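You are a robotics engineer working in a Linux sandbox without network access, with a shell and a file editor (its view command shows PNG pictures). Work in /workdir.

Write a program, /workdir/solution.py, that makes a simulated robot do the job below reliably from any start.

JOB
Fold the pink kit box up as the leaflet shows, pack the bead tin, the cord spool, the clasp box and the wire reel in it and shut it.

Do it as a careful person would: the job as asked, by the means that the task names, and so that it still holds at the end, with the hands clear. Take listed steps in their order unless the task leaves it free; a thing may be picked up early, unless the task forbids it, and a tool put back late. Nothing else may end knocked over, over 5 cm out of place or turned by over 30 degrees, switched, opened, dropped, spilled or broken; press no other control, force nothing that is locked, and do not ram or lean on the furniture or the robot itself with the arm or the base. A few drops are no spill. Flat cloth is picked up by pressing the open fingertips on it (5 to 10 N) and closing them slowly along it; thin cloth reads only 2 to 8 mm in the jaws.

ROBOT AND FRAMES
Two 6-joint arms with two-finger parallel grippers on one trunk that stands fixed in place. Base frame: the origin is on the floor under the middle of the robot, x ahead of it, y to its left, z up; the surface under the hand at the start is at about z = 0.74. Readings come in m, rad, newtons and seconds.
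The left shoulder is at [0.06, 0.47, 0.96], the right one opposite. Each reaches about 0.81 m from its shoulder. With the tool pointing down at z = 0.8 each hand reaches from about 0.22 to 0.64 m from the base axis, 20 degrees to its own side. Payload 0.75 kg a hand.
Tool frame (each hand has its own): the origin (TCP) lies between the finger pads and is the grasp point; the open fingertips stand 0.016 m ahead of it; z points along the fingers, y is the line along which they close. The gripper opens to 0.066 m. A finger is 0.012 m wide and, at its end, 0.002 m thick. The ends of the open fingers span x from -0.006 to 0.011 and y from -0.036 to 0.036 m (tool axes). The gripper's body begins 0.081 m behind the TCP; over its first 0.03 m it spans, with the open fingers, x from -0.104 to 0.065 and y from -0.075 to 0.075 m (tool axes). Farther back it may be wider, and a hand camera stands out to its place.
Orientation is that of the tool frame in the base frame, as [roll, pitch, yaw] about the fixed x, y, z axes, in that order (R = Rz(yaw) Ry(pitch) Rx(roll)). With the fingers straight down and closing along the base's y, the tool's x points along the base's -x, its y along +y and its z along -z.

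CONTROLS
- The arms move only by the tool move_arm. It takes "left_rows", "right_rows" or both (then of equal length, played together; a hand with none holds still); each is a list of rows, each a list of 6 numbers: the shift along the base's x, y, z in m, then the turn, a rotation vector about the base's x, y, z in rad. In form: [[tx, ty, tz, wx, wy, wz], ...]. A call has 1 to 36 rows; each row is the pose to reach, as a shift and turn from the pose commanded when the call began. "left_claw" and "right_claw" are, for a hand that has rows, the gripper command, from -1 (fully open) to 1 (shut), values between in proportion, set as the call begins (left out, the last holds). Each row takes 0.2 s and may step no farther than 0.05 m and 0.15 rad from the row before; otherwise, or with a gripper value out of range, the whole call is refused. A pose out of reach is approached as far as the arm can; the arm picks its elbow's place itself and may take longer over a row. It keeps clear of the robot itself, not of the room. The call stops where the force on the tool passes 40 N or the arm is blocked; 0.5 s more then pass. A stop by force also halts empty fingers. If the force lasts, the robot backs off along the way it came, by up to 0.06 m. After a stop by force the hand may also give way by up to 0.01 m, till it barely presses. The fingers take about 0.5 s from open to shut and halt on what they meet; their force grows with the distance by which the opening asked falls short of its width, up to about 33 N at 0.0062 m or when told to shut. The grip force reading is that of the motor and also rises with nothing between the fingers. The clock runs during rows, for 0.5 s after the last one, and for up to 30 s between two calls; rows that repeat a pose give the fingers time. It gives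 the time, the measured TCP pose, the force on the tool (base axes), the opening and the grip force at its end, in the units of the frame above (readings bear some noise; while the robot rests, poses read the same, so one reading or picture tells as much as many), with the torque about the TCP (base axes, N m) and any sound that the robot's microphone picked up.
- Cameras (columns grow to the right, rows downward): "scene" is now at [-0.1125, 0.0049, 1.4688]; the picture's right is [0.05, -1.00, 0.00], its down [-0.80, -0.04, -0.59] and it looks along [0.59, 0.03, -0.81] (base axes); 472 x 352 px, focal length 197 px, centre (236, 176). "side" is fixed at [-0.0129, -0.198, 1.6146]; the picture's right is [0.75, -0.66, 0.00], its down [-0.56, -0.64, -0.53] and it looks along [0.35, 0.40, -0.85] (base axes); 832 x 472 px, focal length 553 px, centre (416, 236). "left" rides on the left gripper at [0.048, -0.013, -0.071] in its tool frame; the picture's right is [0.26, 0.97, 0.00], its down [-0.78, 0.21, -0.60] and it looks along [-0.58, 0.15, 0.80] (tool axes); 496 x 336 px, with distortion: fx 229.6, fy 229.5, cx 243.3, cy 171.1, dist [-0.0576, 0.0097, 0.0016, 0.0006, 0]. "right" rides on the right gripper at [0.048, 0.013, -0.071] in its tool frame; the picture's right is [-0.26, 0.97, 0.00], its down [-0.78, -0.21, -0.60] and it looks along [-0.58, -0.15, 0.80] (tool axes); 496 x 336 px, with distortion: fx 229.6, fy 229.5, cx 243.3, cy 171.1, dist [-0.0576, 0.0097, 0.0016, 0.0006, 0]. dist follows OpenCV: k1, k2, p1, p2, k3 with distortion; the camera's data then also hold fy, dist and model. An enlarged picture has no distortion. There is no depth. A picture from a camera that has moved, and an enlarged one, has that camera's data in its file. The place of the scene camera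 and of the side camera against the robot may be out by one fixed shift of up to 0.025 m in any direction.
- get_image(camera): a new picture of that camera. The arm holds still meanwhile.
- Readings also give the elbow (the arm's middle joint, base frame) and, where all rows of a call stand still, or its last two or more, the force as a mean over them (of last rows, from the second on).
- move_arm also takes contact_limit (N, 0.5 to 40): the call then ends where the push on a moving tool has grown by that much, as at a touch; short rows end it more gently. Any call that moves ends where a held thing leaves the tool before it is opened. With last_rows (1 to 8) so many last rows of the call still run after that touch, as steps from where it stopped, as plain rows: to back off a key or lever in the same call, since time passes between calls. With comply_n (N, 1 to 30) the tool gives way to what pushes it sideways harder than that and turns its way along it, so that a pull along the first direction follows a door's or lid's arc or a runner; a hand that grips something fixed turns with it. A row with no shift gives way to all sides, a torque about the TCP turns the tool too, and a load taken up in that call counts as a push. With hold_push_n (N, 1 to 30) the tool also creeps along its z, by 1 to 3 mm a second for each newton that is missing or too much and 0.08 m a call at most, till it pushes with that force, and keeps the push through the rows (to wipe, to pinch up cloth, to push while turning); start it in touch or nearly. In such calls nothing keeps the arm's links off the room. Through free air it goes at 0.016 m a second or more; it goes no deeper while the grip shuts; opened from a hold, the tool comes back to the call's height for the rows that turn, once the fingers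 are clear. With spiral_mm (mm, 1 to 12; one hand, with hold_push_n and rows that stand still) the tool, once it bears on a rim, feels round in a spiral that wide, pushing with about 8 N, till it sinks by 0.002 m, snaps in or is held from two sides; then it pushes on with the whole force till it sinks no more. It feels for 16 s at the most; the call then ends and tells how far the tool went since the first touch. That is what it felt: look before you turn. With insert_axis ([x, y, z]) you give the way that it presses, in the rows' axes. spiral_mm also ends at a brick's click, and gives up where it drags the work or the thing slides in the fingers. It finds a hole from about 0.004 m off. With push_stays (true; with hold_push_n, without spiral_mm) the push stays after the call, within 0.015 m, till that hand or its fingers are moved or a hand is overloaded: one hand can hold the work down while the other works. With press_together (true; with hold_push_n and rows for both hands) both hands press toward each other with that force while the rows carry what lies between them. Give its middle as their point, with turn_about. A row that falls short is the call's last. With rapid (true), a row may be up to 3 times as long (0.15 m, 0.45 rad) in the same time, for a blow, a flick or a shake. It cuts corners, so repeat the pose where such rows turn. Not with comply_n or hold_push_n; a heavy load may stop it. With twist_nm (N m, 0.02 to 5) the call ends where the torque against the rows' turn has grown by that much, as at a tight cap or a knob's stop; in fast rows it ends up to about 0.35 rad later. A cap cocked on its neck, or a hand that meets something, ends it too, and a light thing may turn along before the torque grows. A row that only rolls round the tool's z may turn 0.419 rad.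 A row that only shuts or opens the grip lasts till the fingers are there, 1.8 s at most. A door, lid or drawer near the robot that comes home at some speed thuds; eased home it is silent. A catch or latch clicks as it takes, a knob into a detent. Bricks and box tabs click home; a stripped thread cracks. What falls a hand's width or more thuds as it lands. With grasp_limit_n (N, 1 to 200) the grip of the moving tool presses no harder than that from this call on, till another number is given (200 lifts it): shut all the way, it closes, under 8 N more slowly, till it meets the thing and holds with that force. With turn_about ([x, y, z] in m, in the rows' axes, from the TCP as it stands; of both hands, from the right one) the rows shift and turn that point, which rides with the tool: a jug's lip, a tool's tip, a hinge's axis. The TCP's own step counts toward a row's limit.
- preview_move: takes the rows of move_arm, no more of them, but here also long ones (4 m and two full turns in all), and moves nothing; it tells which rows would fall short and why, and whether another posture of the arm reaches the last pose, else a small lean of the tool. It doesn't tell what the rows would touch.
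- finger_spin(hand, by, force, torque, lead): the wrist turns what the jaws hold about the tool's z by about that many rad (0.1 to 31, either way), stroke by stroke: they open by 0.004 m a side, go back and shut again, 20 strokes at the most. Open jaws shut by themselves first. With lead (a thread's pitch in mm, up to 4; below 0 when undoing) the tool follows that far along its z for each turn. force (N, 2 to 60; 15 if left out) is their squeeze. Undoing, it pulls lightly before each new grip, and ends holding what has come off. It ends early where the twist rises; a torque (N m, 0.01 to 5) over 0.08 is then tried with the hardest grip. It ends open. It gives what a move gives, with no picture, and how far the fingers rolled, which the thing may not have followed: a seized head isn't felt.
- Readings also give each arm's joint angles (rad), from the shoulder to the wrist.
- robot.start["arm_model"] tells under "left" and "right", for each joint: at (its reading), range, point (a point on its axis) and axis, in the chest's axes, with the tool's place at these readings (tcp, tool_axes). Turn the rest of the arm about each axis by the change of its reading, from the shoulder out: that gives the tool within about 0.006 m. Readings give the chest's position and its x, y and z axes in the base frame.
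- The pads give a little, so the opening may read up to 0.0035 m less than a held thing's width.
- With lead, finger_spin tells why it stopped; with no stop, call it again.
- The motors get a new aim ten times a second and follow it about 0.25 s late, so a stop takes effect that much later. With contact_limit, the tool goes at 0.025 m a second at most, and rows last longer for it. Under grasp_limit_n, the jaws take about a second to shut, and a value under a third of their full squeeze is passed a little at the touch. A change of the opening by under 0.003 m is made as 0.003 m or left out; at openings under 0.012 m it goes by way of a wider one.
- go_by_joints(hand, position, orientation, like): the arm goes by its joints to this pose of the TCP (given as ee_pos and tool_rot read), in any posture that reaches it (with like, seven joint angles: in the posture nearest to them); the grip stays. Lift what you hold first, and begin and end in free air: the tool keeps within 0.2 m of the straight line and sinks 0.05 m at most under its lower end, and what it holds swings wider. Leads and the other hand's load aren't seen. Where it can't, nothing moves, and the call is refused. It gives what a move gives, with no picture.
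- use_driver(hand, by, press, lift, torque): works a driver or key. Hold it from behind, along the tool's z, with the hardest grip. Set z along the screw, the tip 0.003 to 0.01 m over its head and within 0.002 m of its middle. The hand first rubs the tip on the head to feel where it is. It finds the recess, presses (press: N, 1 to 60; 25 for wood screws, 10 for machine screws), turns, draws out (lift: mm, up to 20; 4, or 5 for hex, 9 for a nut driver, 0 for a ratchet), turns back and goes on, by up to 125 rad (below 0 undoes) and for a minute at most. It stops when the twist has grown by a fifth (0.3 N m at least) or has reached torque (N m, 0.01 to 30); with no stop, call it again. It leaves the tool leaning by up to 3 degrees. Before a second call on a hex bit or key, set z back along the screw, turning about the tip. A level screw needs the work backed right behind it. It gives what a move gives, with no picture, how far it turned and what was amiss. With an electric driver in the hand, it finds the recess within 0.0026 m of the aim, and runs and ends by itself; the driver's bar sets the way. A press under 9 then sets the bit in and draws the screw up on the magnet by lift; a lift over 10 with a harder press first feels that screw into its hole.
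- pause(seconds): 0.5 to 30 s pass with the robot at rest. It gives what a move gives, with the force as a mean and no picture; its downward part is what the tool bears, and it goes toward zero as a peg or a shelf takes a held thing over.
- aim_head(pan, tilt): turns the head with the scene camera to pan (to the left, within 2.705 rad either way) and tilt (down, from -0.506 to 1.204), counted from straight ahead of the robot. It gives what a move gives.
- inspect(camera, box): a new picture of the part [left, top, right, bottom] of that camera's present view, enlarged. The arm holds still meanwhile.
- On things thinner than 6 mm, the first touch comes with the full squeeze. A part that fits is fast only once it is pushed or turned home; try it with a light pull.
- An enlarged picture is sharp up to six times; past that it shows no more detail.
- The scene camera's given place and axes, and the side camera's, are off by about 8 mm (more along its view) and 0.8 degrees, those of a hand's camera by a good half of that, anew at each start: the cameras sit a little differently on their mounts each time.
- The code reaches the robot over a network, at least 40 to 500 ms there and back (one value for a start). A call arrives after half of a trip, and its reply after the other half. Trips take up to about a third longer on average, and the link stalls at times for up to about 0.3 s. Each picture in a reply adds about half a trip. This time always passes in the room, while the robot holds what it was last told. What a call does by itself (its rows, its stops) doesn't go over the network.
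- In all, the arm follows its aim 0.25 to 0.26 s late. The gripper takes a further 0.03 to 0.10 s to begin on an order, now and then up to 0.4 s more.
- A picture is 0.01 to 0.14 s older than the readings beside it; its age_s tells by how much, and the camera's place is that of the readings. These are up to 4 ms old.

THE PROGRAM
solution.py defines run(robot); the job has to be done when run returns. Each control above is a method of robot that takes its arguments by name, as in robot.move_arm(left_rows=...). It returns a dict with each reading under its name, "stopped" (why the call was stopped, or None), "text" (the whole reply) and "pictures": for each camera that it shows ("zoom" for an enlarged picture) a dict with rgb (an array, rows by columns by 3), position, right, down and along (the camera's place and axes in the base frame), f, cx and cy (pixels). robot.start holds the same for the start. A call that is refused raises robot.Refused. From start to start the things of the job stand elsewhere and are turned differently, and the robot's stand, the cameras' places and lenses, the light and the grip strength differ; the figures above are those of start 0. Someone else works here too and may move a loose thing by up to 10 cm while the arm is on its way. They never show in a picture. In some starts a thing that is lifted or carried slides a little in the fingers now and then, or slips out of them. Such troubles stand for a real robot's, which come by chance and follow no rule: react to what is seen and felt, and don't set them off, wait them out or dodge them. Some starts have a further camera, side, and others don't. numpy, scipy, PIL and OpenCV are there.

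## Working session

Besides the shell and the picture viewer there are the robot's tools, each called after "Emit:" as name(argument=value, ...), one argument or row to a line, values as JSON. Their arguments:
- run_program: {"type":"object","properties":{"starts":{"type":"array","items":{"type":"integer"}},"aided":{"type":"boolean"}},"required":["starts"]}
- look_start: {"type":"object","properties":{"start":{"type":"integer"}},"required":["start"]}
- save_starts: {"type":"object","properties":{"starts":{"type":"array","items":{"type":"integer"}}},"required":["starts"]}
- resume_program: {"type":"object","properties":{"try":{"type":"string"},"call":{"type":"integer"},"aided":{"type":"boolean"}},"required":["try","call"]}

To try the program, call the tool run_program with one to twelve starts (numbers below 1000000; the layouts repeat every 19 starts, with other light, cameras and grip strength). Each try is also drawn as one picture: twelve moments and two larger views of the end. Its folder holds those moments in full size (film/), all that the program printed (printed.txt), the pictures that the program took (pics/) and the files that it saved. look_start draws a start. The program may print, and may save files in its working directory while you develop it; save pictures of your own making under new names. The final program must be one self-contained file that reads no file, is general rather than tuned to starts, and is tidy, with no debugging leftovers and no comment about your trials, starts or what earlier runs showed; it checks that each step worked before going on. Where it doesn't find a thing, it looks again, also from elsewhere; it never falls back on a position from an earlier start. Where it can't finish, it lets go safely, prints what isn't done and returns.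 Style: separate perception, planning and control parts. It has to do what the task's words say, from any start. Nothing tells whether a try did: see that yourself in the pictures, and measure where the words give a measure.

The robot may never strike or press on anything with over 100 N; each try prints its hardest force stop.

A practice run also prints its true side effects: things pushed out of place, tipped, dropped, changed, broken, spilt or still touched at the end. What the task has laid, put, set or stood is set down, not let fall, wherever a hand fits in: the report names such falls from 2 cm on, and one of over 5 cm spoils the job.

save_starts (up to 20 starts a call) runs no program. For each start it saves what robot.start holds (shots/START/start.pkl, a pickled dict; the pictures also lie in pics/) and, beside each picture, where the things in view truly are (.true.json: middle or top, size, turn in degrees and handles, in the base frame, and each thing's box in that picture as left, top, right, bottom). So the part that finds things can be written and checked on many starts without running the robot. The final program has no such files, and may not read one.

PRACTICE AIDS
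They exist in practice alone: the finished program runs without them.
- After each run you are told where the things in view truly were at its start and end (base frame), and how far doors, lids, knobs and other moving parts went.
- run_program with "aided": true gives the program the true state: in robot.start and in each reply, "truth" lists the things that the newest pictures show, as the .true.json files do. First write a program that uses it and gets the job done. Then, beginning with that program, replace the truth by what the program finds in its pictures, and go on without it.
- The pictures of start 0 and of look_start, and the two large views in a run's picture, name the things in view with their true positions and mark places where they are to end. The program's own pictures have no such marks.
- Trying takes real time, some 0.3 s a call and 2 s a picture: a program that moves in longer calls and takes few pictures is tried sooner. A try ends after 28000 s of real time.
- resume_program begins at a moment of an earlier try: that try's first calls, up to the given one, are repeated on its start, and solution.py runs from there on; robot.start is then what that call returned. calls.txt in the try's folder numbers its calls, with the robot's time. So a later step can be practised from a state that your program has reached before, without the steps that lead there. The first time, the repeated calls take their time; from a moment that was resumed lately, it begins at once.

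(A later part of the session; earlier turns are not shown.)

```bash
cd /workdir; cat runs/010*/out.txt; tail -3 runs/010*/calls.txt
```

```text
rough 0.35500000000000065 -0.05499999999999938 9.0
scene True [6 t6]  [0.353, -0.049, 0.741] 10.0 tilt 0
left 10 [ 0.4  0.7 -0.3  1.9 -0.5  0.9  0.2  0.6 -0.4 -0.3 -0.4 -0.8 -1.7 -0.2  0.2  1.4 -0.6 -1.3 -0.   0.4 -0.2 -0.3  0.9 -0.   0.5  0.4  0.7 -0.6  0.4  0.3] 3.1632738639999998
right 8 [-0.6  0.  -0.1  1.  -0.2  0.6 -0.  -0.1 -0.3  1.9  0.5 -0.4 -0.4  0.1  0.3 -0.6  0.9 -0.2  0.  -0.2  0.2  0.6  0.1 -0.   0.2  0.4  0.2 -0.1  1.   0. ] 3.488027077999999
CHECKPOINT cal call 49
[  1.8 -39.6   7.9] [-2.9 -3.7  7. ]
[  2.2 -38.9   7.3] [-1.7 -4.1 11.6]
4 [  0.1 138.6   4.9] [-2.6  2.1  4.1]
2 [  0.2 138.6   2.2] [-3.7  1.3  3.3]
1 [  1.1 137.9   1.8] [-2.4  2.   6.4]
0.3 [  1.4 138.    1.8] [-1.2 -0.3  7. ]
-0.5 [  1.4 138.    1.8] [-0.5  2.1  8.4]
-1.5 [  1.5 138.    1.8] [0.9 0.7 7.2]
CHECKPOINT touch call 59
touch [60 t152]  [0.354, -0.046, 0.741] 10.0 tilt 0 ('l', array([  1.5, 138. ,   1.8]), array([1. , 0.6, 7.2])) ('r', array([  2.3, -38.7,   7.2]), array([-3.4, -2.5, 13.3]))
60 152.8 s inspect
61 153.5 s get_image
62 154.2 s inspect
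```

```bash
cd /workdir; ls; ls dev dev/src runs; wc -l dev/src/*.py dev/*.py
```

```text
dev
pics
runs
shots
solution.py
start0
dev:
006_start12.pkl
006_start4.pkl
build.py
cal1.py
devkit.py
e1.py
e2.py
e3.py
flat.py
geo.py
kin.py
lib0.py
m.png
mont.py
servo.py
servo2.py
servo3.py
src
summ.py
v1.py
v2.py
x.py
x0.py

dev/src:
10_geometry.py
20_arm.py
30_box.py
40_see.py
50_plan.py
60_control.py

runs:
002_start6
003_start6
004_start4
005_start4
006_start12
006_start4
007_start4
008_start4
009_start31
009_start4
010_start4
   57 dev/src/10_geometry.py
   93 dev/src/20_arm.py
   83 dev/src/30_box.py
  162 dev/src/40_see.py
   52 dev/src/50_plan.py
  108 dev/src/60_control.py
    9 dev/build.py
   42 dev/cal1.py
   44 dev/devkit.py
   18 dev/e1.py
   27 dev/e2.py
   25 dev/e3.py
   90 dev/flat.py
   17 dev/geo.py
   38 dev/kin.py
   87 dev/lib0.py
   18 dev/mont.py
   18 dev/servo.py
   20 dev/servo2.py
   10 dev/servo3.py
    9 dev/summ.py
   19 dev/v1.py
   20 dev/v2.py
   13 dev/x.py
   37 dev/x0.py
 1116 total
```

```bash
cd /workdir; cat dev/src/10_geometry.py dev/src/20_arm.py dev/src/30_box.py
```

```text
"""Folds the pink kit box, packs the four goods in it and shuts it.

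Parts: geometry, the arm's model, the box's model, perception, planning, control and the job.
Lengths are in metres and angles in radians unless a name or a comment says otherwise.
"""
import itertools
from collections import namedtuple

import cv2
import numpy as np
from scipy.ndimage import map_coordinates
from scipy.optimize import least_squares
from scipy.spatial import cKDTree
from scipy.spatial.transform import Rotation

# ======================================================================== geometry

MM = 0.001
DEG = np.pi / 180
EX, EY, EZ = np.eye(3)
TABLE = 0.74
SIDES = {"left": 1, "right": -1}
OTHER = {"left": "right", "right": "left"}


class Failed(Exception):
    """A step did not work."""


def unit(v):
    v = np.asarray(v, float)
    return v / np.linalg.norm(v)


def turn(vector):
    """Rotation matrix of a rotation vector."""
    return cv2.Rodrigues(np.asarray(vector, float))[0]


def turn_vector(matrix):
    return Rotation.from_matrix(matrix).as_rotvec()


def wrap(angle):
    return (angle + np.pi) % (2 * np.pi) - np.pi


def tool_frame(z, x):
    """Tool axes with the fingers along z and the tool's x as near as may be to x."""
    z = unit(z)
    x = unit(np.asarray(x, float) - z * np.dot(x, z))
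    return np.column_stack([x, np.cross(z, x), z])


DOWN = tool_frame(-EZ, -EX)


# ======================================================================== the arm's model

UPPER_ARM, UPPER_ARM_BEND, FOREARM, HAND = 0.30585, 0.196, 0.30, 0.1997
TIP = np.array([0.003, 0.0, 0.0165])
WRIST_TO_TOOL = np.array([[0, 0, 1.0], [0, 1, 0], [-1, 0, 0]])
STIFFNESS = np.array([80.0, 380.0, 380.0, 65.0, 120.0, 11.0])
SAG = np.array([0.0, 2.85, 2.65, 15.5, 10.0, 20.0]) * 1e-3
PLAY = np.array([5.7, 3.3, 8.2, 2.9, 1.7, 5.8]) * 1e-3
PLAY_PER_LOAD = np.array([0.0, 1.33, 0.0, 0.0, 0.0, 0.0]) * 1e-3
USUAL_JOINTS = np.array([0.0, 0.6, 1.3, 0.0, 1.0, 0.0])

# How far an arm may differ from its readings: the turn and shift of its base and of its camera,
# and for each joint an offset, a flex under load and an error of scale.
ERROR_SPREAD = np.concatenate([[0.005] * 3, [0.005] * 3, [0.012] * 3, [0.004] * 3,
                               [0.02, 0.02, 0.02, 0.04, 0.04, 0.02],
                               [1e-4, 0.002, 0.004, 0.005, 0.005, 1e-4], [0.008] * 3 + [0.002] * 3])


class ArmModel:
    """Kinematics of one arm, as its readings have them and as the cameras show them to be."""

    def __init__(self, side, shoulder):
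        self.side = side
        self.shoulder = np.asarray(shoulder, float)
        self.error = np.zeros(len(ERROR_SPREAD))

    def chain(self, q):
        """A point on each joint's axis, the axes, and the TCP's place and orientation."""
        waist = turn(EZ * q[0])
        lean = q[1] + UPPER_ARM_BEND
        elbow = self.shoulder + waist @ [UPPER_ARM * np.sin(lean), 0, UPPER_ARM * np.cos(lean)]
        forearm = waist @ turn(EY * (q[1] + q[2] - np.pi / 2)) @ turn(EX * q[3])
        wrist = elbow + FOREARM * forearm[:, 0]
        hand = forearm @ turn(EY * q[4]) @ turn(EX * q[5])
        points = np.array([self.shoulder, self.shoulder, elbow, wrist, wrist, wrist])
        axes = np.array([EZ, waist[:, 1], waist[:, 1], forearm[:, 0], forearm[:, 1], hand[:, 0]])
        return points, axes, wrist + HAND * hand[:, 0], hand @ WRIST_TO_TOOL

    def read_pose(self, q):
        return self.chain(q)[2:]

    def read_joints(self, position, rotation):
        """Joint angles of a read TCP pose; beyond reach the arm comes out straight."""
        wrist = position - HAND * rotation[:, 2] - self.shoulder
        span = min(np.linalg.norm(wrist), UPPER_ARM + FOREARM - 1e-6)
        waist = np.arctan2(wrist[1], wrist[0])
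        at_shoulder = np.arccos((UPPER_ARM ** 2 + span ** 2 - FOREARM ** 2) / (2 * UPPER_ARM * span))
        at_elbow = np.arccos((UPPER_ARM ** 2 + FOREARM ** 2 - span ** 2) / (2 * UPPER_ARM * FOREARM))
        shoulder = np.arctan2(np.hypot(*wrist[:2]), wrist[2]) - at_shoulder - UPPER_ARM_BEND
        elbow = np.pi - at_elbow + UPPER_ARM_BEND
        m = (turn(EZ * waist) @ turn(EY * (shoulder + elbow - np.pi / 2))).T @ rotation @ WRIST_TO_TOOL.T
        return np.array([waist, shoulder, elbow, np.arctan2(m[1, 0], -m[2, 0]),
                         np.arccos(np.clip(m[0, 0], -1, 1)), np.arctan2(m[0, 1], m[0, 2])])

    def load(self, q):
        """Torque of the arm's own weight about each joint."""
        points, axes, _, rotation = self.chain(q)
        shoulder, elbow, wrist = points[1:4]
        torque = np.zeros(6)
        for joints, mass, centre in ((2, 0.8, shoulder + 0.68 * (elbow - shoulder)),
                                     (3, 0.74, elbow + 0.6 * (wrist - elbow)),
                                     (6, 0.75, wrist + rotation @ [-0.01, 0, 0.085])):
            lever = centre - points[:joints]
            torque[:joints] += 9.81 * mass * (lever[:, 0] * axes[:joints, 1] - lever[:, 1] * axes[:joints, 0])
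        return torque

    def tip_jacobian(self, q):
        points, axes, position, rotation = self.chain(q)
        return np.cross(axes, position + rotation @ TIP - points).T

    def joint_error(self, q):
        usual = USUAL_JOINTS - [0.8 * SIDES[self.side], 0, 0, 0, 0, 0]
        return self.error[12:18] + self.error[18:24] * self.load(q) + self.error[24:30] * (q - usual)

    def tip_pose(self, q):
        """True place of the shut fingertips and true tool axes at the read joint angles."""
        position, rotation = self.read_pose(q + self.joint_error(q))
        base = turn(self.error[:3])
        return self.shoulder + self.error[3:6] + base @ (position + rotation @ TIP - self.shoulder), base @ rotation

    def solve(self, tip, rotation):
        """Read joint angles that truly bring the fingertips to this pose."""
        base = turn(self.error[:3])
        position = self.shoulder + base.T @ (tip - rotation @ TIP - self.shoulder - self.error[3:6])
        true = self.read_joints(position, base.T @ rotation)
        return true - self.joint_error(true - self.joint_error(true))

    def camera_pose(self, q, mount):
        """True axes and place of the hand's camera; mount holds the given ones in the tool frame."""
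        tip, rotation = self.tip_pose(q)
        return rotation @ mount[0] @ turn(self.error[6:9]), tip + rotation @ (mount[1] + self.error[9:12] - TIP)


# ======================================================================== the box's model
# The box's frame lies in the middle of its floor, half way up the card: x to the lid, y to the left.

CARD = 2.8 * MM
FLOOR = TABLE + CARD
Panel = namedtuple("Panel", "parent pivot outward corners")


def both_halves(half):
    return half + [(x, -y) for x, y in reversed(half)]


def die_cut():
    """The panels of the blank, parents first, from their flat outlines in millimetres."""
    cut = {"floor": (None, (0, 0), (1, 0), both_halves([(-71.6, 86.5), (71.6, 86.5)])),
           "front wall": ("floor", (-71.6, 0), (-1, 0), both_halves([(-118.7, 88.2), (-71.6, 88.2)])),
           "wall top": ("front wall", (-118.7, 0), (-1, 0), both_halves([(-125.2, 84), (-118.7, 84.2)])),
           "inner wall": ("wall top", (-125.2, 0), (-1, 0), both_halves([(-172.2, 81.2), (-125.2, 84)])),
           "back wall": ("floor", (71.6, 0), (1, 0), both_halves([(71.6, 86.5), (118.4, 86.5)])),
           "lid": ("back wall", (118.4, 0), (1, 0), both_halves([(118.4, 82.8), (251.5, 82.8)])),
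           "lid flap": ("lid", (251.5, 0), (1, 0), both_halves([(251.5, 77.8), (291.6, 65.4)]))}
    for side, s in SIDES.items():
        for name, parent, pivot, outward, corners in (
                ("side", "floor", (0, 86.5), (0, 1), [(-69.4, 86.5), (-69.4, 133.6), (69.4, 133.6), (69.4, 86.5)]),
                ("front ear", side + " side", (-68.1, 111), (-1, 0),
                 [(-129.3, 90.1), (-129.3, 122.2), (-109.2, 132), (-68.1, 132), (-68.1, 90.1)]),
                ("back ear", side + " side", (68.1, 111), (1, 0),
                 [(68.1, 90), (68.1, 132), (104.2, 132), (123.4, 122), (123.4, 90)]),
                ("lid wing", "lid", (185, 82.2), (0, 1),
                 [(126.1, 82.2), (127.7, 90), (133, 98), (142, 106), (153, 113), (168.4, 121), (231.1, 121),
                  (246.3, 82.2)])):
            cut[f"{side} {name}"] = (parent, (pivot[0], s * pivot[1]), (outward[0], s * outward[1]),
                                     [(x, s * y) for x, y in corners][::s])
    return {name: Panel(parent, np.append(pivot, 0) * MM, np.append(outward, 0.0),
                        np.pad(np.array(corners, float), ((0, 0), (0, 1))) * MM)
            for name, (parent, pivot, outward, corners) in cut.items()}


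PANELS = die_cut()
OUTLINE = MM * np.array(both_halves([
    (-172.2, 30.3), (-175.2, 32), (-175.2, 63.5), (-172.2, 65), (-172.2, 81.2), (-120.3, 84.2), (-120.3, 90.1),
    (-129.3, 90.1), (-129.3, 122.2), (-109.2, 132), (-69.4, 132), (-69.4, 133.6), (69.4, 133.6), (69.4, 132),
    (104.2, 132), (123.4, 122), (123.4, 90), (120.1, 90), (120.1, 82.8), (126.1, 82.8), (127.7, 90), (133, 98),
    (142, 106), (153, 113), (168.4, 121), (231.1, 121), (246.1, 82.8), (253.1, 82.8), (253.1, 77.3),
    (291.6, 65.4)]))


class Box:
    """Where the box lies and how far each crease is folded."""

    def __init__(self, x, y, yaw, angles=None):
        self.x, self.y, self.yaw = x, y, yaw
        self.angles = {name: 0.0 for name in PANELS} | dict(angles or {})
        self.axes = turn(EZ * yaw)
        self.origin = np.array([x, y, TABLE + CARD / 2])
        self.placed = {"floor": (self.axes, self.origin)}

    def folded(self, angles):
        return Box(self.x, self.y, self.yaw, self.angles | angles)

    def placement(self, name):
        """Rotation and shift that carry a panel from its flat place to its place in the room."""
        if name not in self.placed:
            panel = PANELS[name]
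            rotation, shift = self.placement(panel.parent)
            fold = turn(np.array([panel.outward[1], -panel.outward[0], 0]) * self.angles[name])
            self.placed[name] = rotation @ fold, shift + rotation @ (panel.pivot - fold @ panel.pivot)
        return self.placed[name]

    def on(self, name, flat):
        """Place in the room of points of a panel, given in the flat blank's frame."""
        rotation, shift = self.placement(name)
        return np.asarray(flat) @ rotation.T + shift

    def at(self, x, y, height):
        """Place in the room of a point given in millimetres, its height counted from the table."""
        return self.origin + self.axes @ [x * MM, y * MM, height * MM - CARD / 2]

    def local(self, point):
        """The reverse of at."""
        return ((point - self.origin) @ self.axes + EZ * CARD / 2) / MM
```

```bash
cd /workdir; cat dev/src/40_see.py dev/src/50_plan.py dev/src/60_control.py
```

```text
# ======================================================================== perception: cameras and the flat blank


class View:
    """A picture with its camera's lens and pose."""

    def __init__(self, picture):
        self.rgb = np.asarray(picture["rgb"])
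        self.focal = np.array([picture["f"], picture.get("fy", picture["f"])], float)
        self.centre = np.array([picture["cx"], picture["cy"]], float)
        self.distortion = np.array(picture["dist"], float) if picture.get("dist") is not None else None
        u, _, v = np.linalg.svd(np.column_stack([picture["right"], picture["down"], picture["along"]]))
        self.axes, self.position = u @ v, np.array(picture["position"], float)

    def rays(self, pixels):
        """Directions in the camera's own axes."""
        flat = (np.asarray(pixels, float).reshape(-1, 2) - self.centre) / self.focal
        if self.distortion is not None and len(flat):
            flat = cv2.undistortPoints(flat[:, None], np.eye(3), self.distortion)[:, 0]
        return np.column_stack([flat, np.ones(len(flat))])

    def project(self, points):
        seen = (np.asarray(points) - self.position) @ self.axes
        flat = seen[..., :2] / np.maximum(seen[..., 2:], 1e-3)
        if self.distortion is not None:
            k1, k2, p1, p2 = self.distortion[:4]
            r2 = np.minimum((flat ** 2).sum(-1, keepdims=True), 4)
            flat = flat * (1 + k1 * r2 + k2 * r2 ** 2 + 2 * (flat @ [p2, p1])[..., None]) + r2 * [p2, p1]
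        return flat * self.focal + self.centre

    def from_above(self, centre, half, pitch, height):
        """The picture laid on a level plane, rows along x and columns along y, with the grid's points."""
        steps = np.arange(-half, half + pitch / 2, pitch)
        x, y = np.meshgrid(centre[0] + steps, centre[1] + steps, indexing="ij")
        grid = np.dstack([x, y, np.full_like(x, height)])
        pixels = (self.project(grid) - 0.5).astype(np.float32)
        return cv2.remap(self.rgb, pixels[..., 0], pixels[..., 1], cv2.INTER_LINEAR), grid


def channels(rgb, blur=0.8):
    return cv2.GaussianBlur(rgb.astype(np.float32), (0, 0), blur).transpose(2, 0, 1)


def is_card(r, g, b):
    return (r > 1.02 * g) & (r > 95) & (b > 0.86 * g)


def is_table(r, g, b):
    return (g > r) & (g > b) & (g > 35)


def find_blank(view):
    """Rough place of the flat blank, from its shape as seen from above, or None."""
    pitch = 5 * MM
    top, grid = view.from_above((0.4, 0.0), 0.8, pitch, FLOOR)
    r, g, b = channels(top)
    pink = (r > 1.06 * g) & (r > 110) & (b > 0.93 * g) & (b < r)
    evidence = pink.astype(np.float32) - 2 * is_table(r, g, b).astype(np.float32)
    reach = 64
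    best = (0.0, None)
    for yaw in np.arange(-180, 180, 3) * DEG:
        shape = np.zeros((2 * reach + 1,) * 2, np.uint8)
        corners = OUTLINE @ turn(EZ * yaw)[:2, :2].T / pitch + reach
        cv2.fillPoly(shape, [np.round(corners[:, ::-1]).astype(np.int32)], 1)
        rim = cv2.dilate(shape, np.ones((7, 7), np.uint8)) - shape
        score = cv2.filter2D(evidence, -1, (shape - 0.5 * rim).astype(np.float32),
                             borderType=cv2.BORDER_CONSTANT) / shape.sum()
        peak = np.unravel_index(score.argmax(), score.shape)
        if score[peak] > best[0]:
            best = (score[peak], Box(*grid[peak][:2], yaw))
    return best[1] if best[0] > 0.5 else None


def card_rim(view):
    """Rays through the line between card and table, and rays one pixel outside it."""
    r, g, b = channels(view.rgb)
    card = cv2.morphologyEx(is_card(r, g, b).astype(np.uint8), cv2.MORPH_OPEN, np.ones((3, 3)))
    rim = card - cv2.erode(card, cv2.getStructuringElement(cv2.MORPH_CROSS, (3, 3)))
    rows, columns = np.array(np.nonzero(rim[6:-6, 6:-6])) + 6
    soft = cv2.GaussianBlur(card.astype(np.float32), (0, 0), 1.8)
    normals = -np.column_stack([cv2.Sobel(soft, -1, 1, 0)[rows, columns], cv2.Sobel(soft, -1, 0, 1)[rows, columns]])
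    normals /= np.linalg.norm(normals, axis=1, keepdims=True) + 1e-9
    steps = np.arange(-3, 6.01, 0.25)
    across = np.array([rows[:, None] + normals[:, 1:] * steps, columns[:, None] + normals[:, :1] * steps])
    red = map_coordinates(r, across, order=3, mode="nearest")
    beyond = [map_coordinates(c, across[..., -1], order=1, mode="nearest") for c in (r, g, b)]
    keep = is_table(*beyond) & (red[:, 0] - red[:, -1] > 30)
    fall = np.maximum(red[:, :24] - red[:, 2:26], 0) ** 4 + 1e-9
    pixels = np.column_stack([columns, rows]) + 0.5 + normals * (fall @ steps[1:25] / fall.sum(1))[:, None]
    return view.rays(pixels[keep]), view.rays((pixels + normals)[keep])


def outline_samples():
    points, normals = [], []
    for a, b in zip(OUTLINE, np.roll(OUTLINE, -1, 0)):
        count = max(1, int(np.linalg.norm(b - a) / (0.5 * MM)))
        points.append(a + np.outer((np.arange(count) + 0.5) / count, b - a))
        normals.append(np.tile(unit([a[1] - b[1], b[0] - a[0]]), (count, 1)))
    return cKDTree(np.vstack(points)), np.vstack(normals)


OUTLINE_POINTS, OUTLINE_NORMALS = outline_samples()
Sighting = namedtuple("Sighting", "axes position weight good")


def outline_misfit(axes, position, rays, outer_rays):
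    """Pixels by which rays miss the blank's outline, for a camera pose in the blank's frame."""
    hits = []
    for bundle in (rays @ axes.T, outer_rays @ axes.T):
        hits.append(position[:2] + bundle[:, :2] * (CARD / 2 - position[2]) / np.minimum(bundle[:, 2:], -0.05))
    distance, nearest = OUTLINE_POINTS.query(hits[0])
    normals, pixel = OUTLINE_NORMALS[nearest], hits[1] - hits[0]
    off = ((hits[0] - OUTLINE_POINTS.data[nearest]) * normals).sum(1)
    off = np.where(distance > np.abs(off) + 0.4 * MM, np.sign(off) * distance, off)
    return off / np.maximum(np.abs((pixel * normals).sum(1)), 0.5 * np.linalg.norm(pixel, axis=1) + 1e-9)


def sight_blank(rim, axes, position, box, scales=(20, 6, 2, 0.6)):
    """A camera's pose in the flat blank's frame, refined from a guess of it in the room."""
    axes, position = box.axes.T @ axes, (position - box.origin) @ box.axes
    if len(rim[0]) < 150:
        return Sighting(axes, position, np.zeros((6, 6)), False)
    spread = np.array([0.05] * 3 + [0.02] * 3)
    change = np.zeros(7)
    for scale in scales:
        def misfit(x):
            return np.r_[outline_misfit(turn(x[:3]) @ axes, position + x[3:6], *rim) - x[6],
                         x[:6] / spread * scale, np.full(9, x[6] * scale / 2)]
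        fit = least_squares(misfit, change, loss="cauchy", f_scale=scale, x_scale=np.r_[spread, 2], max_nfev=25)
        change = fit.x
    off = fit.fun[:len(rim[0])]
    near = np.abs(off) < 1
    covariance = np.linalg.inv(fit.jac.T @ fit.jac + 1e-6 * np.eye(7))[:6, :6] + np.diag([1e-6] * 3 + [4e-8] * 3)
    good = near.mean() > 0.66 and np.sqrt(np.mean(off[near] ** 2)) < 0.36 and abs(change[6]) < 1.5
    return Sighting(turn(change[:3]) @ axes, position + change[3:6],
                    np.linalg.cholesky(np.linalg.inv(covariance)).T, good)


def sighting_misfit(sighting, axes, position, box):
    return sighting.weight @ np.r_[turn_vector(box.axes.T @ axes @ sighting.axes.T),
                                   (position - box.origin) @ box.axes - sighting.position]


def calibrate_arm(model, mount, views, box):
    """Fits an arm's errors to its hand camera's views of the flat blank; tells how many views agree."""
    joints, rims = [], [card_rim(view) for view in views]
    for view in views:
        tool = view.axes @ mount[0].T
        joints.append(model.read_joints(view.position - tool @ mount[1], tool))
    for scales in ((20, 6, 2, 0.6), (5, 2, 0.6), (2, 0.6)):
        seen = [(q, sight_blank(rim, *model.camera_pose(q, mount), box, scales)) for q, rim in zip(joints, rims)]
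        seen = [(q, sighting) for q, sighting in seen if sighting.good]

        def misfit(x):
            model.error = x * ERROR_SPREAD
            return np.concatenate([sighting_misfit(sighting, *model.camera_pose(q, mount), box)
                                   for q, sighting in seen] + [x])
        fit = least_squares(misfit, model.error / ERROR_SPREAD, loss="soft_l1", f_scale=2, max_nfev=40)
        model.error = fit.x * ERROR_SPREAD
    return int((np.linalg.norm(fit.fun[:6 * len(seen)].reshape(-1, 6), axis=1) < 6).sum())


# ======================================================================== planning


def line(model, start, end, step=0.03, turn_step=0.11):
    """Way points on a straight line; the tool turns as it would if the joints went straight there."""
    a, b = model.solve(*start[:2]), model.solve(*end[:2])
    swing = turn_vector(end.rotation @ start.rotation.T)
    count = max(1, int(np.ceil(np.linalg.norm(end.tip - start.tip) / step - 1e-6)))
    while True:
        shares = np.arange(count + 1) / count
        if np.linalg.norm(swing) < 0.6:
            rotations = [turn(swing * s) @ start.rotation for s in shares]
        else:
            rotations = [model.tip_pose(a + (b - a) * s)[1] for s in shares]
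        if all(np.linalg.norm(turn_vector(r @ before.T)) <= turn_step for before, r in zip(rotations, rotations[1:])):
            return [Way(start.tip + (end.tip - start.tip) * s, r, start.force + (end.force - start.force) * s)
                    for s, r in zip(shares[1:], rotations[1:])]
        count += 1 + count // 6


def comfortable(q):
    """Whether joint angles keep clear of their stops, a straight elbow and a straight wrist."""
    return 0.55 < q[2] < 2.9 and q[1] < 1.19 and abs(q[3]) < 2.6 and 0.3 < q[4] < 2.12 and abs(q[5]) < 2.9


def survey_poses(model, box, count):
    """Varied hand poses from which the hand's camera sees much of the flat blank's outline."""
    random = np.random.default_rng(0)
    rim = box.on("floor", np.pad(OUTLINE_POINTS.data[::40], ((0, 0), (0, 1))))
    poses = []
    for _ in range(20000):
        tip = box.at(random.uniform(-120, 140), random.uniform(-140, 140), random.uniform(70, 150))
        heading = np.arctan2(*(tip - model.shoulder)[1::-1])
        rotation = (turn(EZ * heading) @ turn([random.uniform(-0.6, 0.6), random.uniform(-0.8, 0.3), 0])
                    @ turn(EZ * random.uniform(-2.4, 2.4)) @ DOWN)
        q = model.solve(tip, rotation)
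        if not comfortable(q) or abs(q[3]) > 1.4 or q[4] < 0.5 or (tip - 0.13 * rotation[:, 2])[0] < 0.3:
            continue
        rays = (rim - tip) @ rotation - [0.045, 0, -0.087]
        ahead, aside = np.arctan2(-rays[:, 0], rays[:, 2]), np.arctan2(rays[:, 1], np.hypot(rays[:, 0], rays[:, 2]))
        in_view = (ahead > 0.1) & (ahead < 1.2) & (np.abs(aside) < np.where(ahead < 0.45, 0.7, 0.3))
        if in_view.mean() > 0.3:
            poses.append((q, Way(tip, rotation)))
            if len(poses) == 12 * count:
                break
    chosen = poses[:1]
    while len(chosen) < min(count, len(poses)):
        chosen.append(max(poses, key=lambda pose: min(
            np.linalg.norm((pose[0] - q) * [4, 2, 1.5, 1, 1, 0.6]) for q, _ in chosen)))
    return [way for _, way in sorted(chosen, key=lambda pose: pose[0][5] + pose[0][3])]


# ======================================================================== control

Way = namedtuple("Way", "tip rotation force", defaults=(np.zeros(3),))
OPEN, SHUT = 66 * MM, 0.0


class Arm:
    """One arm's state, and the commands that make its soft joints follow a path of the fingertips."""

    def __init__(self, side, start):
        chest = np.array(start["chest position"]) + start["arm_model"][side]["point"][1]
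        self.side, self.model = side, ArmModel(side, chest)
        self.heading = np.zeros(6)
        self.take(start)
        self.commanded = (self.read[0], DOWN)

    def take(self, reply):
        self.read = (np.array(reply[self.side + "_ee_pos"]),
                     Rotation.from_euler("xyz", reply[self.side + "_tool_rot"]).as_matrix())
        self.q = self.model.read_joints(*self.read)
        self.gap = reply[self.side + "_finger_gap"]
        self.force = np.array(reply[self.side + "_ft_force"])

    @property
    def pose(self):
        return Way(*self.model.tip_pose(self.q))

    def aims(self, path):
        """Poses to command for a path, with sag, friction and the wanted push allowed for."""
        poses, before = [], self.q
        for way in path:
            q = self.model.solve(way.tip, way.rotation)
            self.heading = np.clip(self.heading + (q - before) / 0.002, -1, 1)
            load = self.model.load(q)
            push = self.model.tip_jacobian(q).T @ way.force / STIFFNESS
            poses.append(self.model.read_pose(q - SAG * load + push
                                              + self.heading * (PLAY + PLAY_PER_LOAD * np.abs(load))))
            before = q
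        return poses


class Body:
    """The robot's arms, head and cameras."""

    def __init__(self, robot):
        self.robot = robot
        self.arms = {side: Arm(side, robot.start) for side in SIDES}
        self.mounts = {side: [] for side in SIDES}
        self.heard = ""
        self.scene = None

    def take(self, reply):
        for arm in self.arms.values():
            arm.take(reply)
        self.heard += reply["text"].lower()

    def unwind(self, side, position, rotation):
        """Goes by the joints to a read pose, after which the commanded pose is known exactly."""
        self.take(self.robot.go_by_joints(hand=side, position=[float(v) for v in position],
                                          orientation=Rotation.from_matrix(rotation).as_euler("xyz").tolist()))
        self.arms[side].commanded = (np.array(position, float), rotation)

    def follow(self, paths, gaps=None, **options):
        """Plays paths of one way point a row, together; gaps gives openings of the fingers."""
        aims = {side: self.arms[side].aims(path) for side, path in paths.items()}
        length = max(len(poses) for poses in aims.values())
        for first in range(0, length, 36):
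            call, last = dict(options), {}
            for side, poses in aims.items():
                position, rotation = self.arms[side].commanded
                part = [poses[min(k, len(poses) - 1)] for k in range(first, min(first + 36, length))]
                call[side + "_rows"] = [np.r_[p - position, turn_vector(r @ rotation.T)].tolist() for p, r in part]
                last[side] = part[-1]
                if gaps and side in gaps:
                    call[side + "_claw"] = float(np.clip(1 - 2 * gaps[side] / OPEN, -1, 1))
            reply = self.robot.move_arm(**call)
            self.take(reply)
            cut_short = reply["stopped"] or "out of reach" in reply["text"]
            for side in aims:
                self.arms[side].commanded = self.arms[side].read if cut_short else last[side]
            if cut_short:
                raise Failed(f"a move was cut short: {reply['stopped'] or 'out of reach'}")

    def aim_head(self, pan, tilt):
        self.take(self.robot.aim_head(pan=pan, tilt=tilt))
        self.scene = View(self.robot.get_image(camera="scene")["pictures"]["scene"])

    def look(self, points):
        """An enlarged scene picture that holds these points."""
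        pixels = self.scene.project(points)
        size = self.scene.rgb.shape[1::-1]
        corners = np.clip([np.floor(pixels.min(0)), np.ceil(pixels.max(0))], 0, size)
        view = View(self.robot.inspect(camera="scene", box=corners.astype(int).ravel().tolist())["pictures"]["zoom"])
        view.axes, view.position = self.scene.axes, self.scene.position
        return view

    def hand_view(self, side):
        view = View(self.robot.get_image(camera=side)["pictures"][side])
        position, rotation = self.arms[side].read
        self.mounts[side].append((rotation.T @ view.axes, (view.position - position) @ rotation))
        return view

    def mount(self, side):
        """The hand camera's given axes and place in the tool frame."""
        axes, places = zip(*self.mounts[side])
        return Rotation.from_matrix(np.array(axes)).mean().as_matrix(), np.median(places, axis=0)
```

```bash
cd /workdir; cat dev/build.py dev/devkit.py dev/x0.py dev/x.py dev/mont.py; ls runs/010_start4 runs/010_start4/pics; cat runs/010_start4/out.txt
```

```text
import sys,glob,base64,zlib
src=''.join(open(f).read() for f in sorted(glob.glob('/workdir/dev/src/*.py')))
if len(sys.argv)>1:
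    src+='\n'+open('/workdir/dev/devkit.py').read()
    for a in sys.argv[1:]:
        if a.endswith('.pkl'): src+='\nSTATE=%r\n'%base64.b64encode(zlib.compress(open(a,'rb').read())).decode()
        else: src+='\n'+open(a).read()
open('/workdir/solution.py','w').write(src.rstrip()+'\n')
compile(src,'solution.py','exec')
import pickle,base64,zlib,traceback,time
np.set_printoptions(precision=1,suppress=True,linewidth=170)
_F=open('out.txt','w')
def log(*a): print(*a,file=_F,flush=True)
class Spy:
    def __init__(s,r,n=0): s.r=r;s.n=n;s.start=r.start;s.Refused=r.Refused;s.truth={};s.t=0
    def __getattr__(s,k):
        f=getattr(s.r,k)
        def g(**kw):
            s.n+=1;r=f(**kw);s.t=r.get('t',s.t)
            if k in('inspect','get_image'): s.truth={t['name'].replace('pink kit box ',''):t for t in r.get('truth',[])}
            else:
                for l in r['text'].split('\n'):
                    if not l.startswith(('t:','left_','right_','chest','head','left joints','right joints','stops so far')): log('   >>',s.n,l)
            return r
        return g
    def state(s):
        b=s.truth.get('pink kit box',{})
        return f"[{s.n} t{s.t:.0f}] "+' '.join(f"{''.join(w[0] for w in k.split())}={v['now']:.0f}" for k,v in sorted(s.truth.items()) if 'now' in v and abs(v['now'])>0.9)+f" {b.get('centre')} {b.get('yaw',-90)+90} tilt {b.get('tilt')}"
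def _plain(o):
    if type(o).__module__ in('builtins','numpy') or isinstance(o,np.generic):
        if isinstance(o,dict): return {k:_plain(v) for k,v in o.items()}
        if type(o) in(list,tuple): return type(o)(_plain(v) for v in o)
        return o
    if isinstance(o,Spy): return {'__spy__':o.n}
    if isinstance(o,tuple): return {'__nt__':type(o).__name__,'v':[_plain(v) for v in o]}
    return {'__cls__':type(o).__name__,'id':id(o),'d':_plain(o.__dict__)}
def _build(o,spy,memo):
    if isinstance(o,dict):
        if '__spy__' in o: spy.n=o['__spy__'];return spy
        if '__nt__' in o: return globals()[o['__nt__']](*[_build(v,spy,memo) for v in o['v']])
        if '__cls__' in o:
            if o['id'] not in memo:
                x=memo[o['id']]=object.__new__(globals()[o['__cls__']]);x.__dict__.update(_build(o['d'],spy,memo))
            return memo[o['id']]
        return {k:_build(v,spy,memo) for k,v in o.items()}
    if type(o) in(list,tuple): return type(o)(_build(v,spy,memo) for v in o)
    return o
def checkpoint(name,obj,spy):
    pickle.dump(_plain(obj),open(f'ck_{name}.pkl','wb'));log('CHECKPOINT',name,'call',spy.n)
def restore(spy): return _build(pickle.loads(zlib.decompress(base64.b64decode(STATE))),spy,{})
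def run(robot):
    try: main(Spy(robot))
    except Exception: log(traceback.format_exc());print('EXC')
def go(body,side,*ways,step=0.03,gap=None,**o):
    arm=body.arms[side];path=[];at=arm.pose
    for w in ways: path+=line(arm.model,at,w,step);at=w
    body.follow({side:path},None if gap is None else {side:gap},**o)
PARK={s:Way(np.array([0.30,0.36*v,0.95]),DOWN) for s,v in SIDES.items()}
def setup(robot):
    body=Body(robot)
    for s in SIDES: body.unwind(s,PARK[s].tip+[0,0,0.02],DOWN)
    body.aim_head(0.0,0.95)
    box=find_blank(body.scene);log('rough',box.x,box.y,box.yaw/DEG)
    flat=np.pad(OUTLINE,((0,0),(0,1)))
    views=[body.look(box.on('floor',flat[k]*1.15)) for k in(flat[:,0]<0.13,flat[:,0]>0.06)]
    rim=[np.vstack(r) for r in zip(*map(card_rim,views))]
    s=sight_blank(rim,body.scene.axes,body.scene.position,box);log('scene',s.good,robot.state())
    body.scene.axes,body.scene.position=box.axes@s.axes,box.origin+box.axes@s.position
    for side,arm in body.arms.items():
        vs=[]
        for w in survey_poses(arm.model,box,10):
            go(body,side,w,w);vs.append(body.hand_view(side))
        go(body,side,PARK[side])
        t=time.process_time();n=calibrate_arm(arm.model,body.mount(side),vs,box);log(side,n,arm.model.error/ERROR_SPREAD,time.process_time()-t)
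    return body,box
def tool(box,tilt,toward,roll):
    """tip points toward azimuth `toward` (box frame, deg), tool x (before tilt) at azimuth roll"""
    a=toward*DEG
    return box.axes@turn(np.array([np.sin(a),-np.cos(a),0])*tilt*DEG)@turn(EZ*(roll+180)*DEG)@DOWN
def snap(body,box,tag,side=False,c=(0,0),h=(140,150)):
    v=body.look([box.at(c[0]+x*h[0],c[1]+y*h[1],z) for x in(-1,1) for y in(-1,1) for z in(0,50)])
    log(tag,body.robot.state(),*[(s[0],box.local(a.pose.tip),a.force@box.axes) for s,a in body.arms.items() if a.pose.tip[2]<0.9])
    if side:
        sv=View(SIDEPIC(body));p=sv.project(np.array([box.at(c[0]+x*h[0],c[1]+y*h[1],z) for x in(-1,1) for y in(-1,1) for z in(0,50)]))
        body.robot.inspect(camera='side',box=np.clip([p.min(0),p.max(0)],0,sv.rgb.shape[1::-1]).astype(int).ravel().tolist())
    return v
_SP=[]
def SIDEPIC(body):
    if not _SP: _SP.append(body.robot.get_image(camera='side')['pictures']['side'])
    return _SP[0]
def main(robot):
    body,box=setup(robot)
    checkpoint('cal',(body,box),robot)
    Rh=tool(box,30,70,-110)
    go(body,'right',Way(box.at(0,-40,30),Rh),gap=0)
    go(body,'right',Way(box.at(0,-40,5),Rh),step=0.006);log(box.local(body.arms['right'].pose.tip),body.arms['right'].force)
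    w=Way(box.at(0,-40,5),Rh,-10*EZ);body.follow({'right':[w]*2});log(box.local(body.arms['right'].pose.tip),body.arms['right'].force)
    R=tool(box,30,-90,180)
    go(body,'left',Way(box.at(0,139,25),R),gap=0)
    for z in(4,2,1,0.3,-0.5,-1.5):
        go(body,'left',Way(box.at(0,139,z),R),step=0.005);log(z,box.local(body.arms['left'].pose.tip),body.arms['left'].force)
    checkpoint('touch',(body,box),robot)
    snap(body,box,'touch',True)
import sys
from PIL import Image, ImageDraw
def mont(files,cols,out='/workdir/dev/m.png',scale=1.0,rot=False):
    ims=[Image.open(f).convert('RGB') for f in files]
    if rot: ims=[i.rotate(180) for i in ims]
    ims=[i.resize((int(i.width*scale),int(i.height*scale)),Image.LANCZOS) for i in ims]
    w=max(i.width for i in ims);h=max(i.height for i in ims)
    rows=(len(ims)+cols-1)//cols
    W=Image.new('RGB',(w*cols,h*rows))
    for k,(i,f) in enumerate(zip(ims,files)):
        ImageDraw.Draw(i).text((3,3),'/'.join(f.split('/')[-3::2]),fill=(255,255,0))
        W.paste(i,((k%cols)*w,(k//cols)*h))
    W.save(out)
if __name__=='__main__':
    a=sys.argv[1:]
    rot='-r' in a
    a=[x for x in a if x!='-r']
    mont(a[2:],int(a[0]),scale=float(a[1]),rot=rot)
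runs/010_start4:
calls.txt
ck_cal.pkl
ck_touch.pkl
film
film.png
out.txt
pics
printed.txt
solution.py

runs/010_start4/pics:
000_left.json
000_left.png
000_right.json
000_right.png
000_scene.json
000_scene.png
000_side.json
000_side.png
005_scene.json
005_scene.png
006_zoom.json
006_zoom.png
007_zoom.json
007_zoom.png
010_left.json
010_left.png
013_left.json
013_left.png
015_left.json
015_left.png
018_left.json
018_left.png
020_left.json
020_left.png
023_left.json
023_left.png
026_left.json
026_left.png
028_left.json
028_left.png
031_left.json
031_left.png
034_left.json
034_left.png
039_right.json
039_right.png
041_right.json
041_right.png
044_right.json
044_right.png
046_right.json
046_right.png
049_right.json
049_right.png
051_right.json
051_right.png
054_right.json
054_right.png
056_right.json
056_right.png
059_right.json
059_right.png
062_right.json
062_right.png
078_zoom.json
078_zoom.png
079_side.json
079_side.png
080_zoom.json
080_zoom.png
rough 0.35500000000000065 -0.05499999999999938 9.0
scene True [6 t6]  [0.353, -0.049, 0.741] 10.0 tilt 0
left 10 [ 0.4  0.7 -0.3  1.9 -0.5  0.9  0.2  0.6 -0.4 -0.3 -0.4 -0.8 -1.7 -0.2  0.2  1.4 -0.6 -1.3 -0.   0.4 -0.2 -0.3  0.9 -0.   0.5  0.4  0.7 -0.6  0.4  0.3] 3.1632738639999998
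right 8 [-0.6  0.  -0.1  1.  -0.2  0.6 -0.  -0.1 -0.3  1.9  0.5 -0.4 -0.4  0.1  0.3 -0.6  0.9 -0.2  0.  -0.2  0.2  0.6  0.1 -0.   0.2  0.4  0.2 -0.1  1.   0. ] 3.488027077999999
CHECKPOINT cal call 49
[  1.8 -39.6   7.9] [-2.9 -3.7  7. ]
[  2.2 -38.9   7.3] [-1.7 -4.1 11.6]
4 [  0.1 138.6   4.9] [-2.6  2.1  4.1]
2 [  0.2 138.6   2.2] [-3.7  1.3  3.3]
1 [  1.1 137.9   1.8] [-2.4  2.   6.4]
0.3 [  1.4 138.    1.8] [-1.2 -0.3  7. ]
-0.5 [  1.4 138.    1.8] [-0.5  2.1  8.4]
-1.5 [  1.5 138.    1.8] [0.9 0.7 7.2]
CHECKPOINT touch call 59
touch [60 t152]  [0.354, -0.046, 0.741] 10.0 tilt 0 ('l', array([  1.5, 138. ,   1.8]), array([1. , 0.6, 7.2])) ('r', array([  2.3, -38.7,   7.2]), array([-3.4, -2.5, 13.3]))
```

```bash
cd /workdir; python3 dev/mont.py 2 1.0 runs/010_start4/pics/078_zoom.png runs/010_start4/pics/080_zoom.png; cat runs/010_start4/calls.txt | tail -20; ls pics start0 start0/pics
```

```text
43 108.5 s get_image
44 111.8 s move_arm
45 112.2 s get_image
46 118.8 s move_arm
47 119.2 s get_image
48 127.6 s move_arm
49 128.8 s move_arm
50 137.8 s move_arm
51 139.7 s move_arm
52 141.1 s move_arm
53 144.4 s move_arm
54 146.3 s move_arm
55 147.5 s move_arm
56 148.7 s move_arm
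57 150.0 s move_arm
58 151.1 s move_arm
59 152.3 s move_arm
60 152.8 s inspect
61 153.5 s get_image
62 154.2 s inspect
pics:

start0:
pics

start0/pics:
000_left.json
000_left.png
000_right.json
000_right.png
000_scene.json
000_scene.png
000_side.json
000_side.png
```

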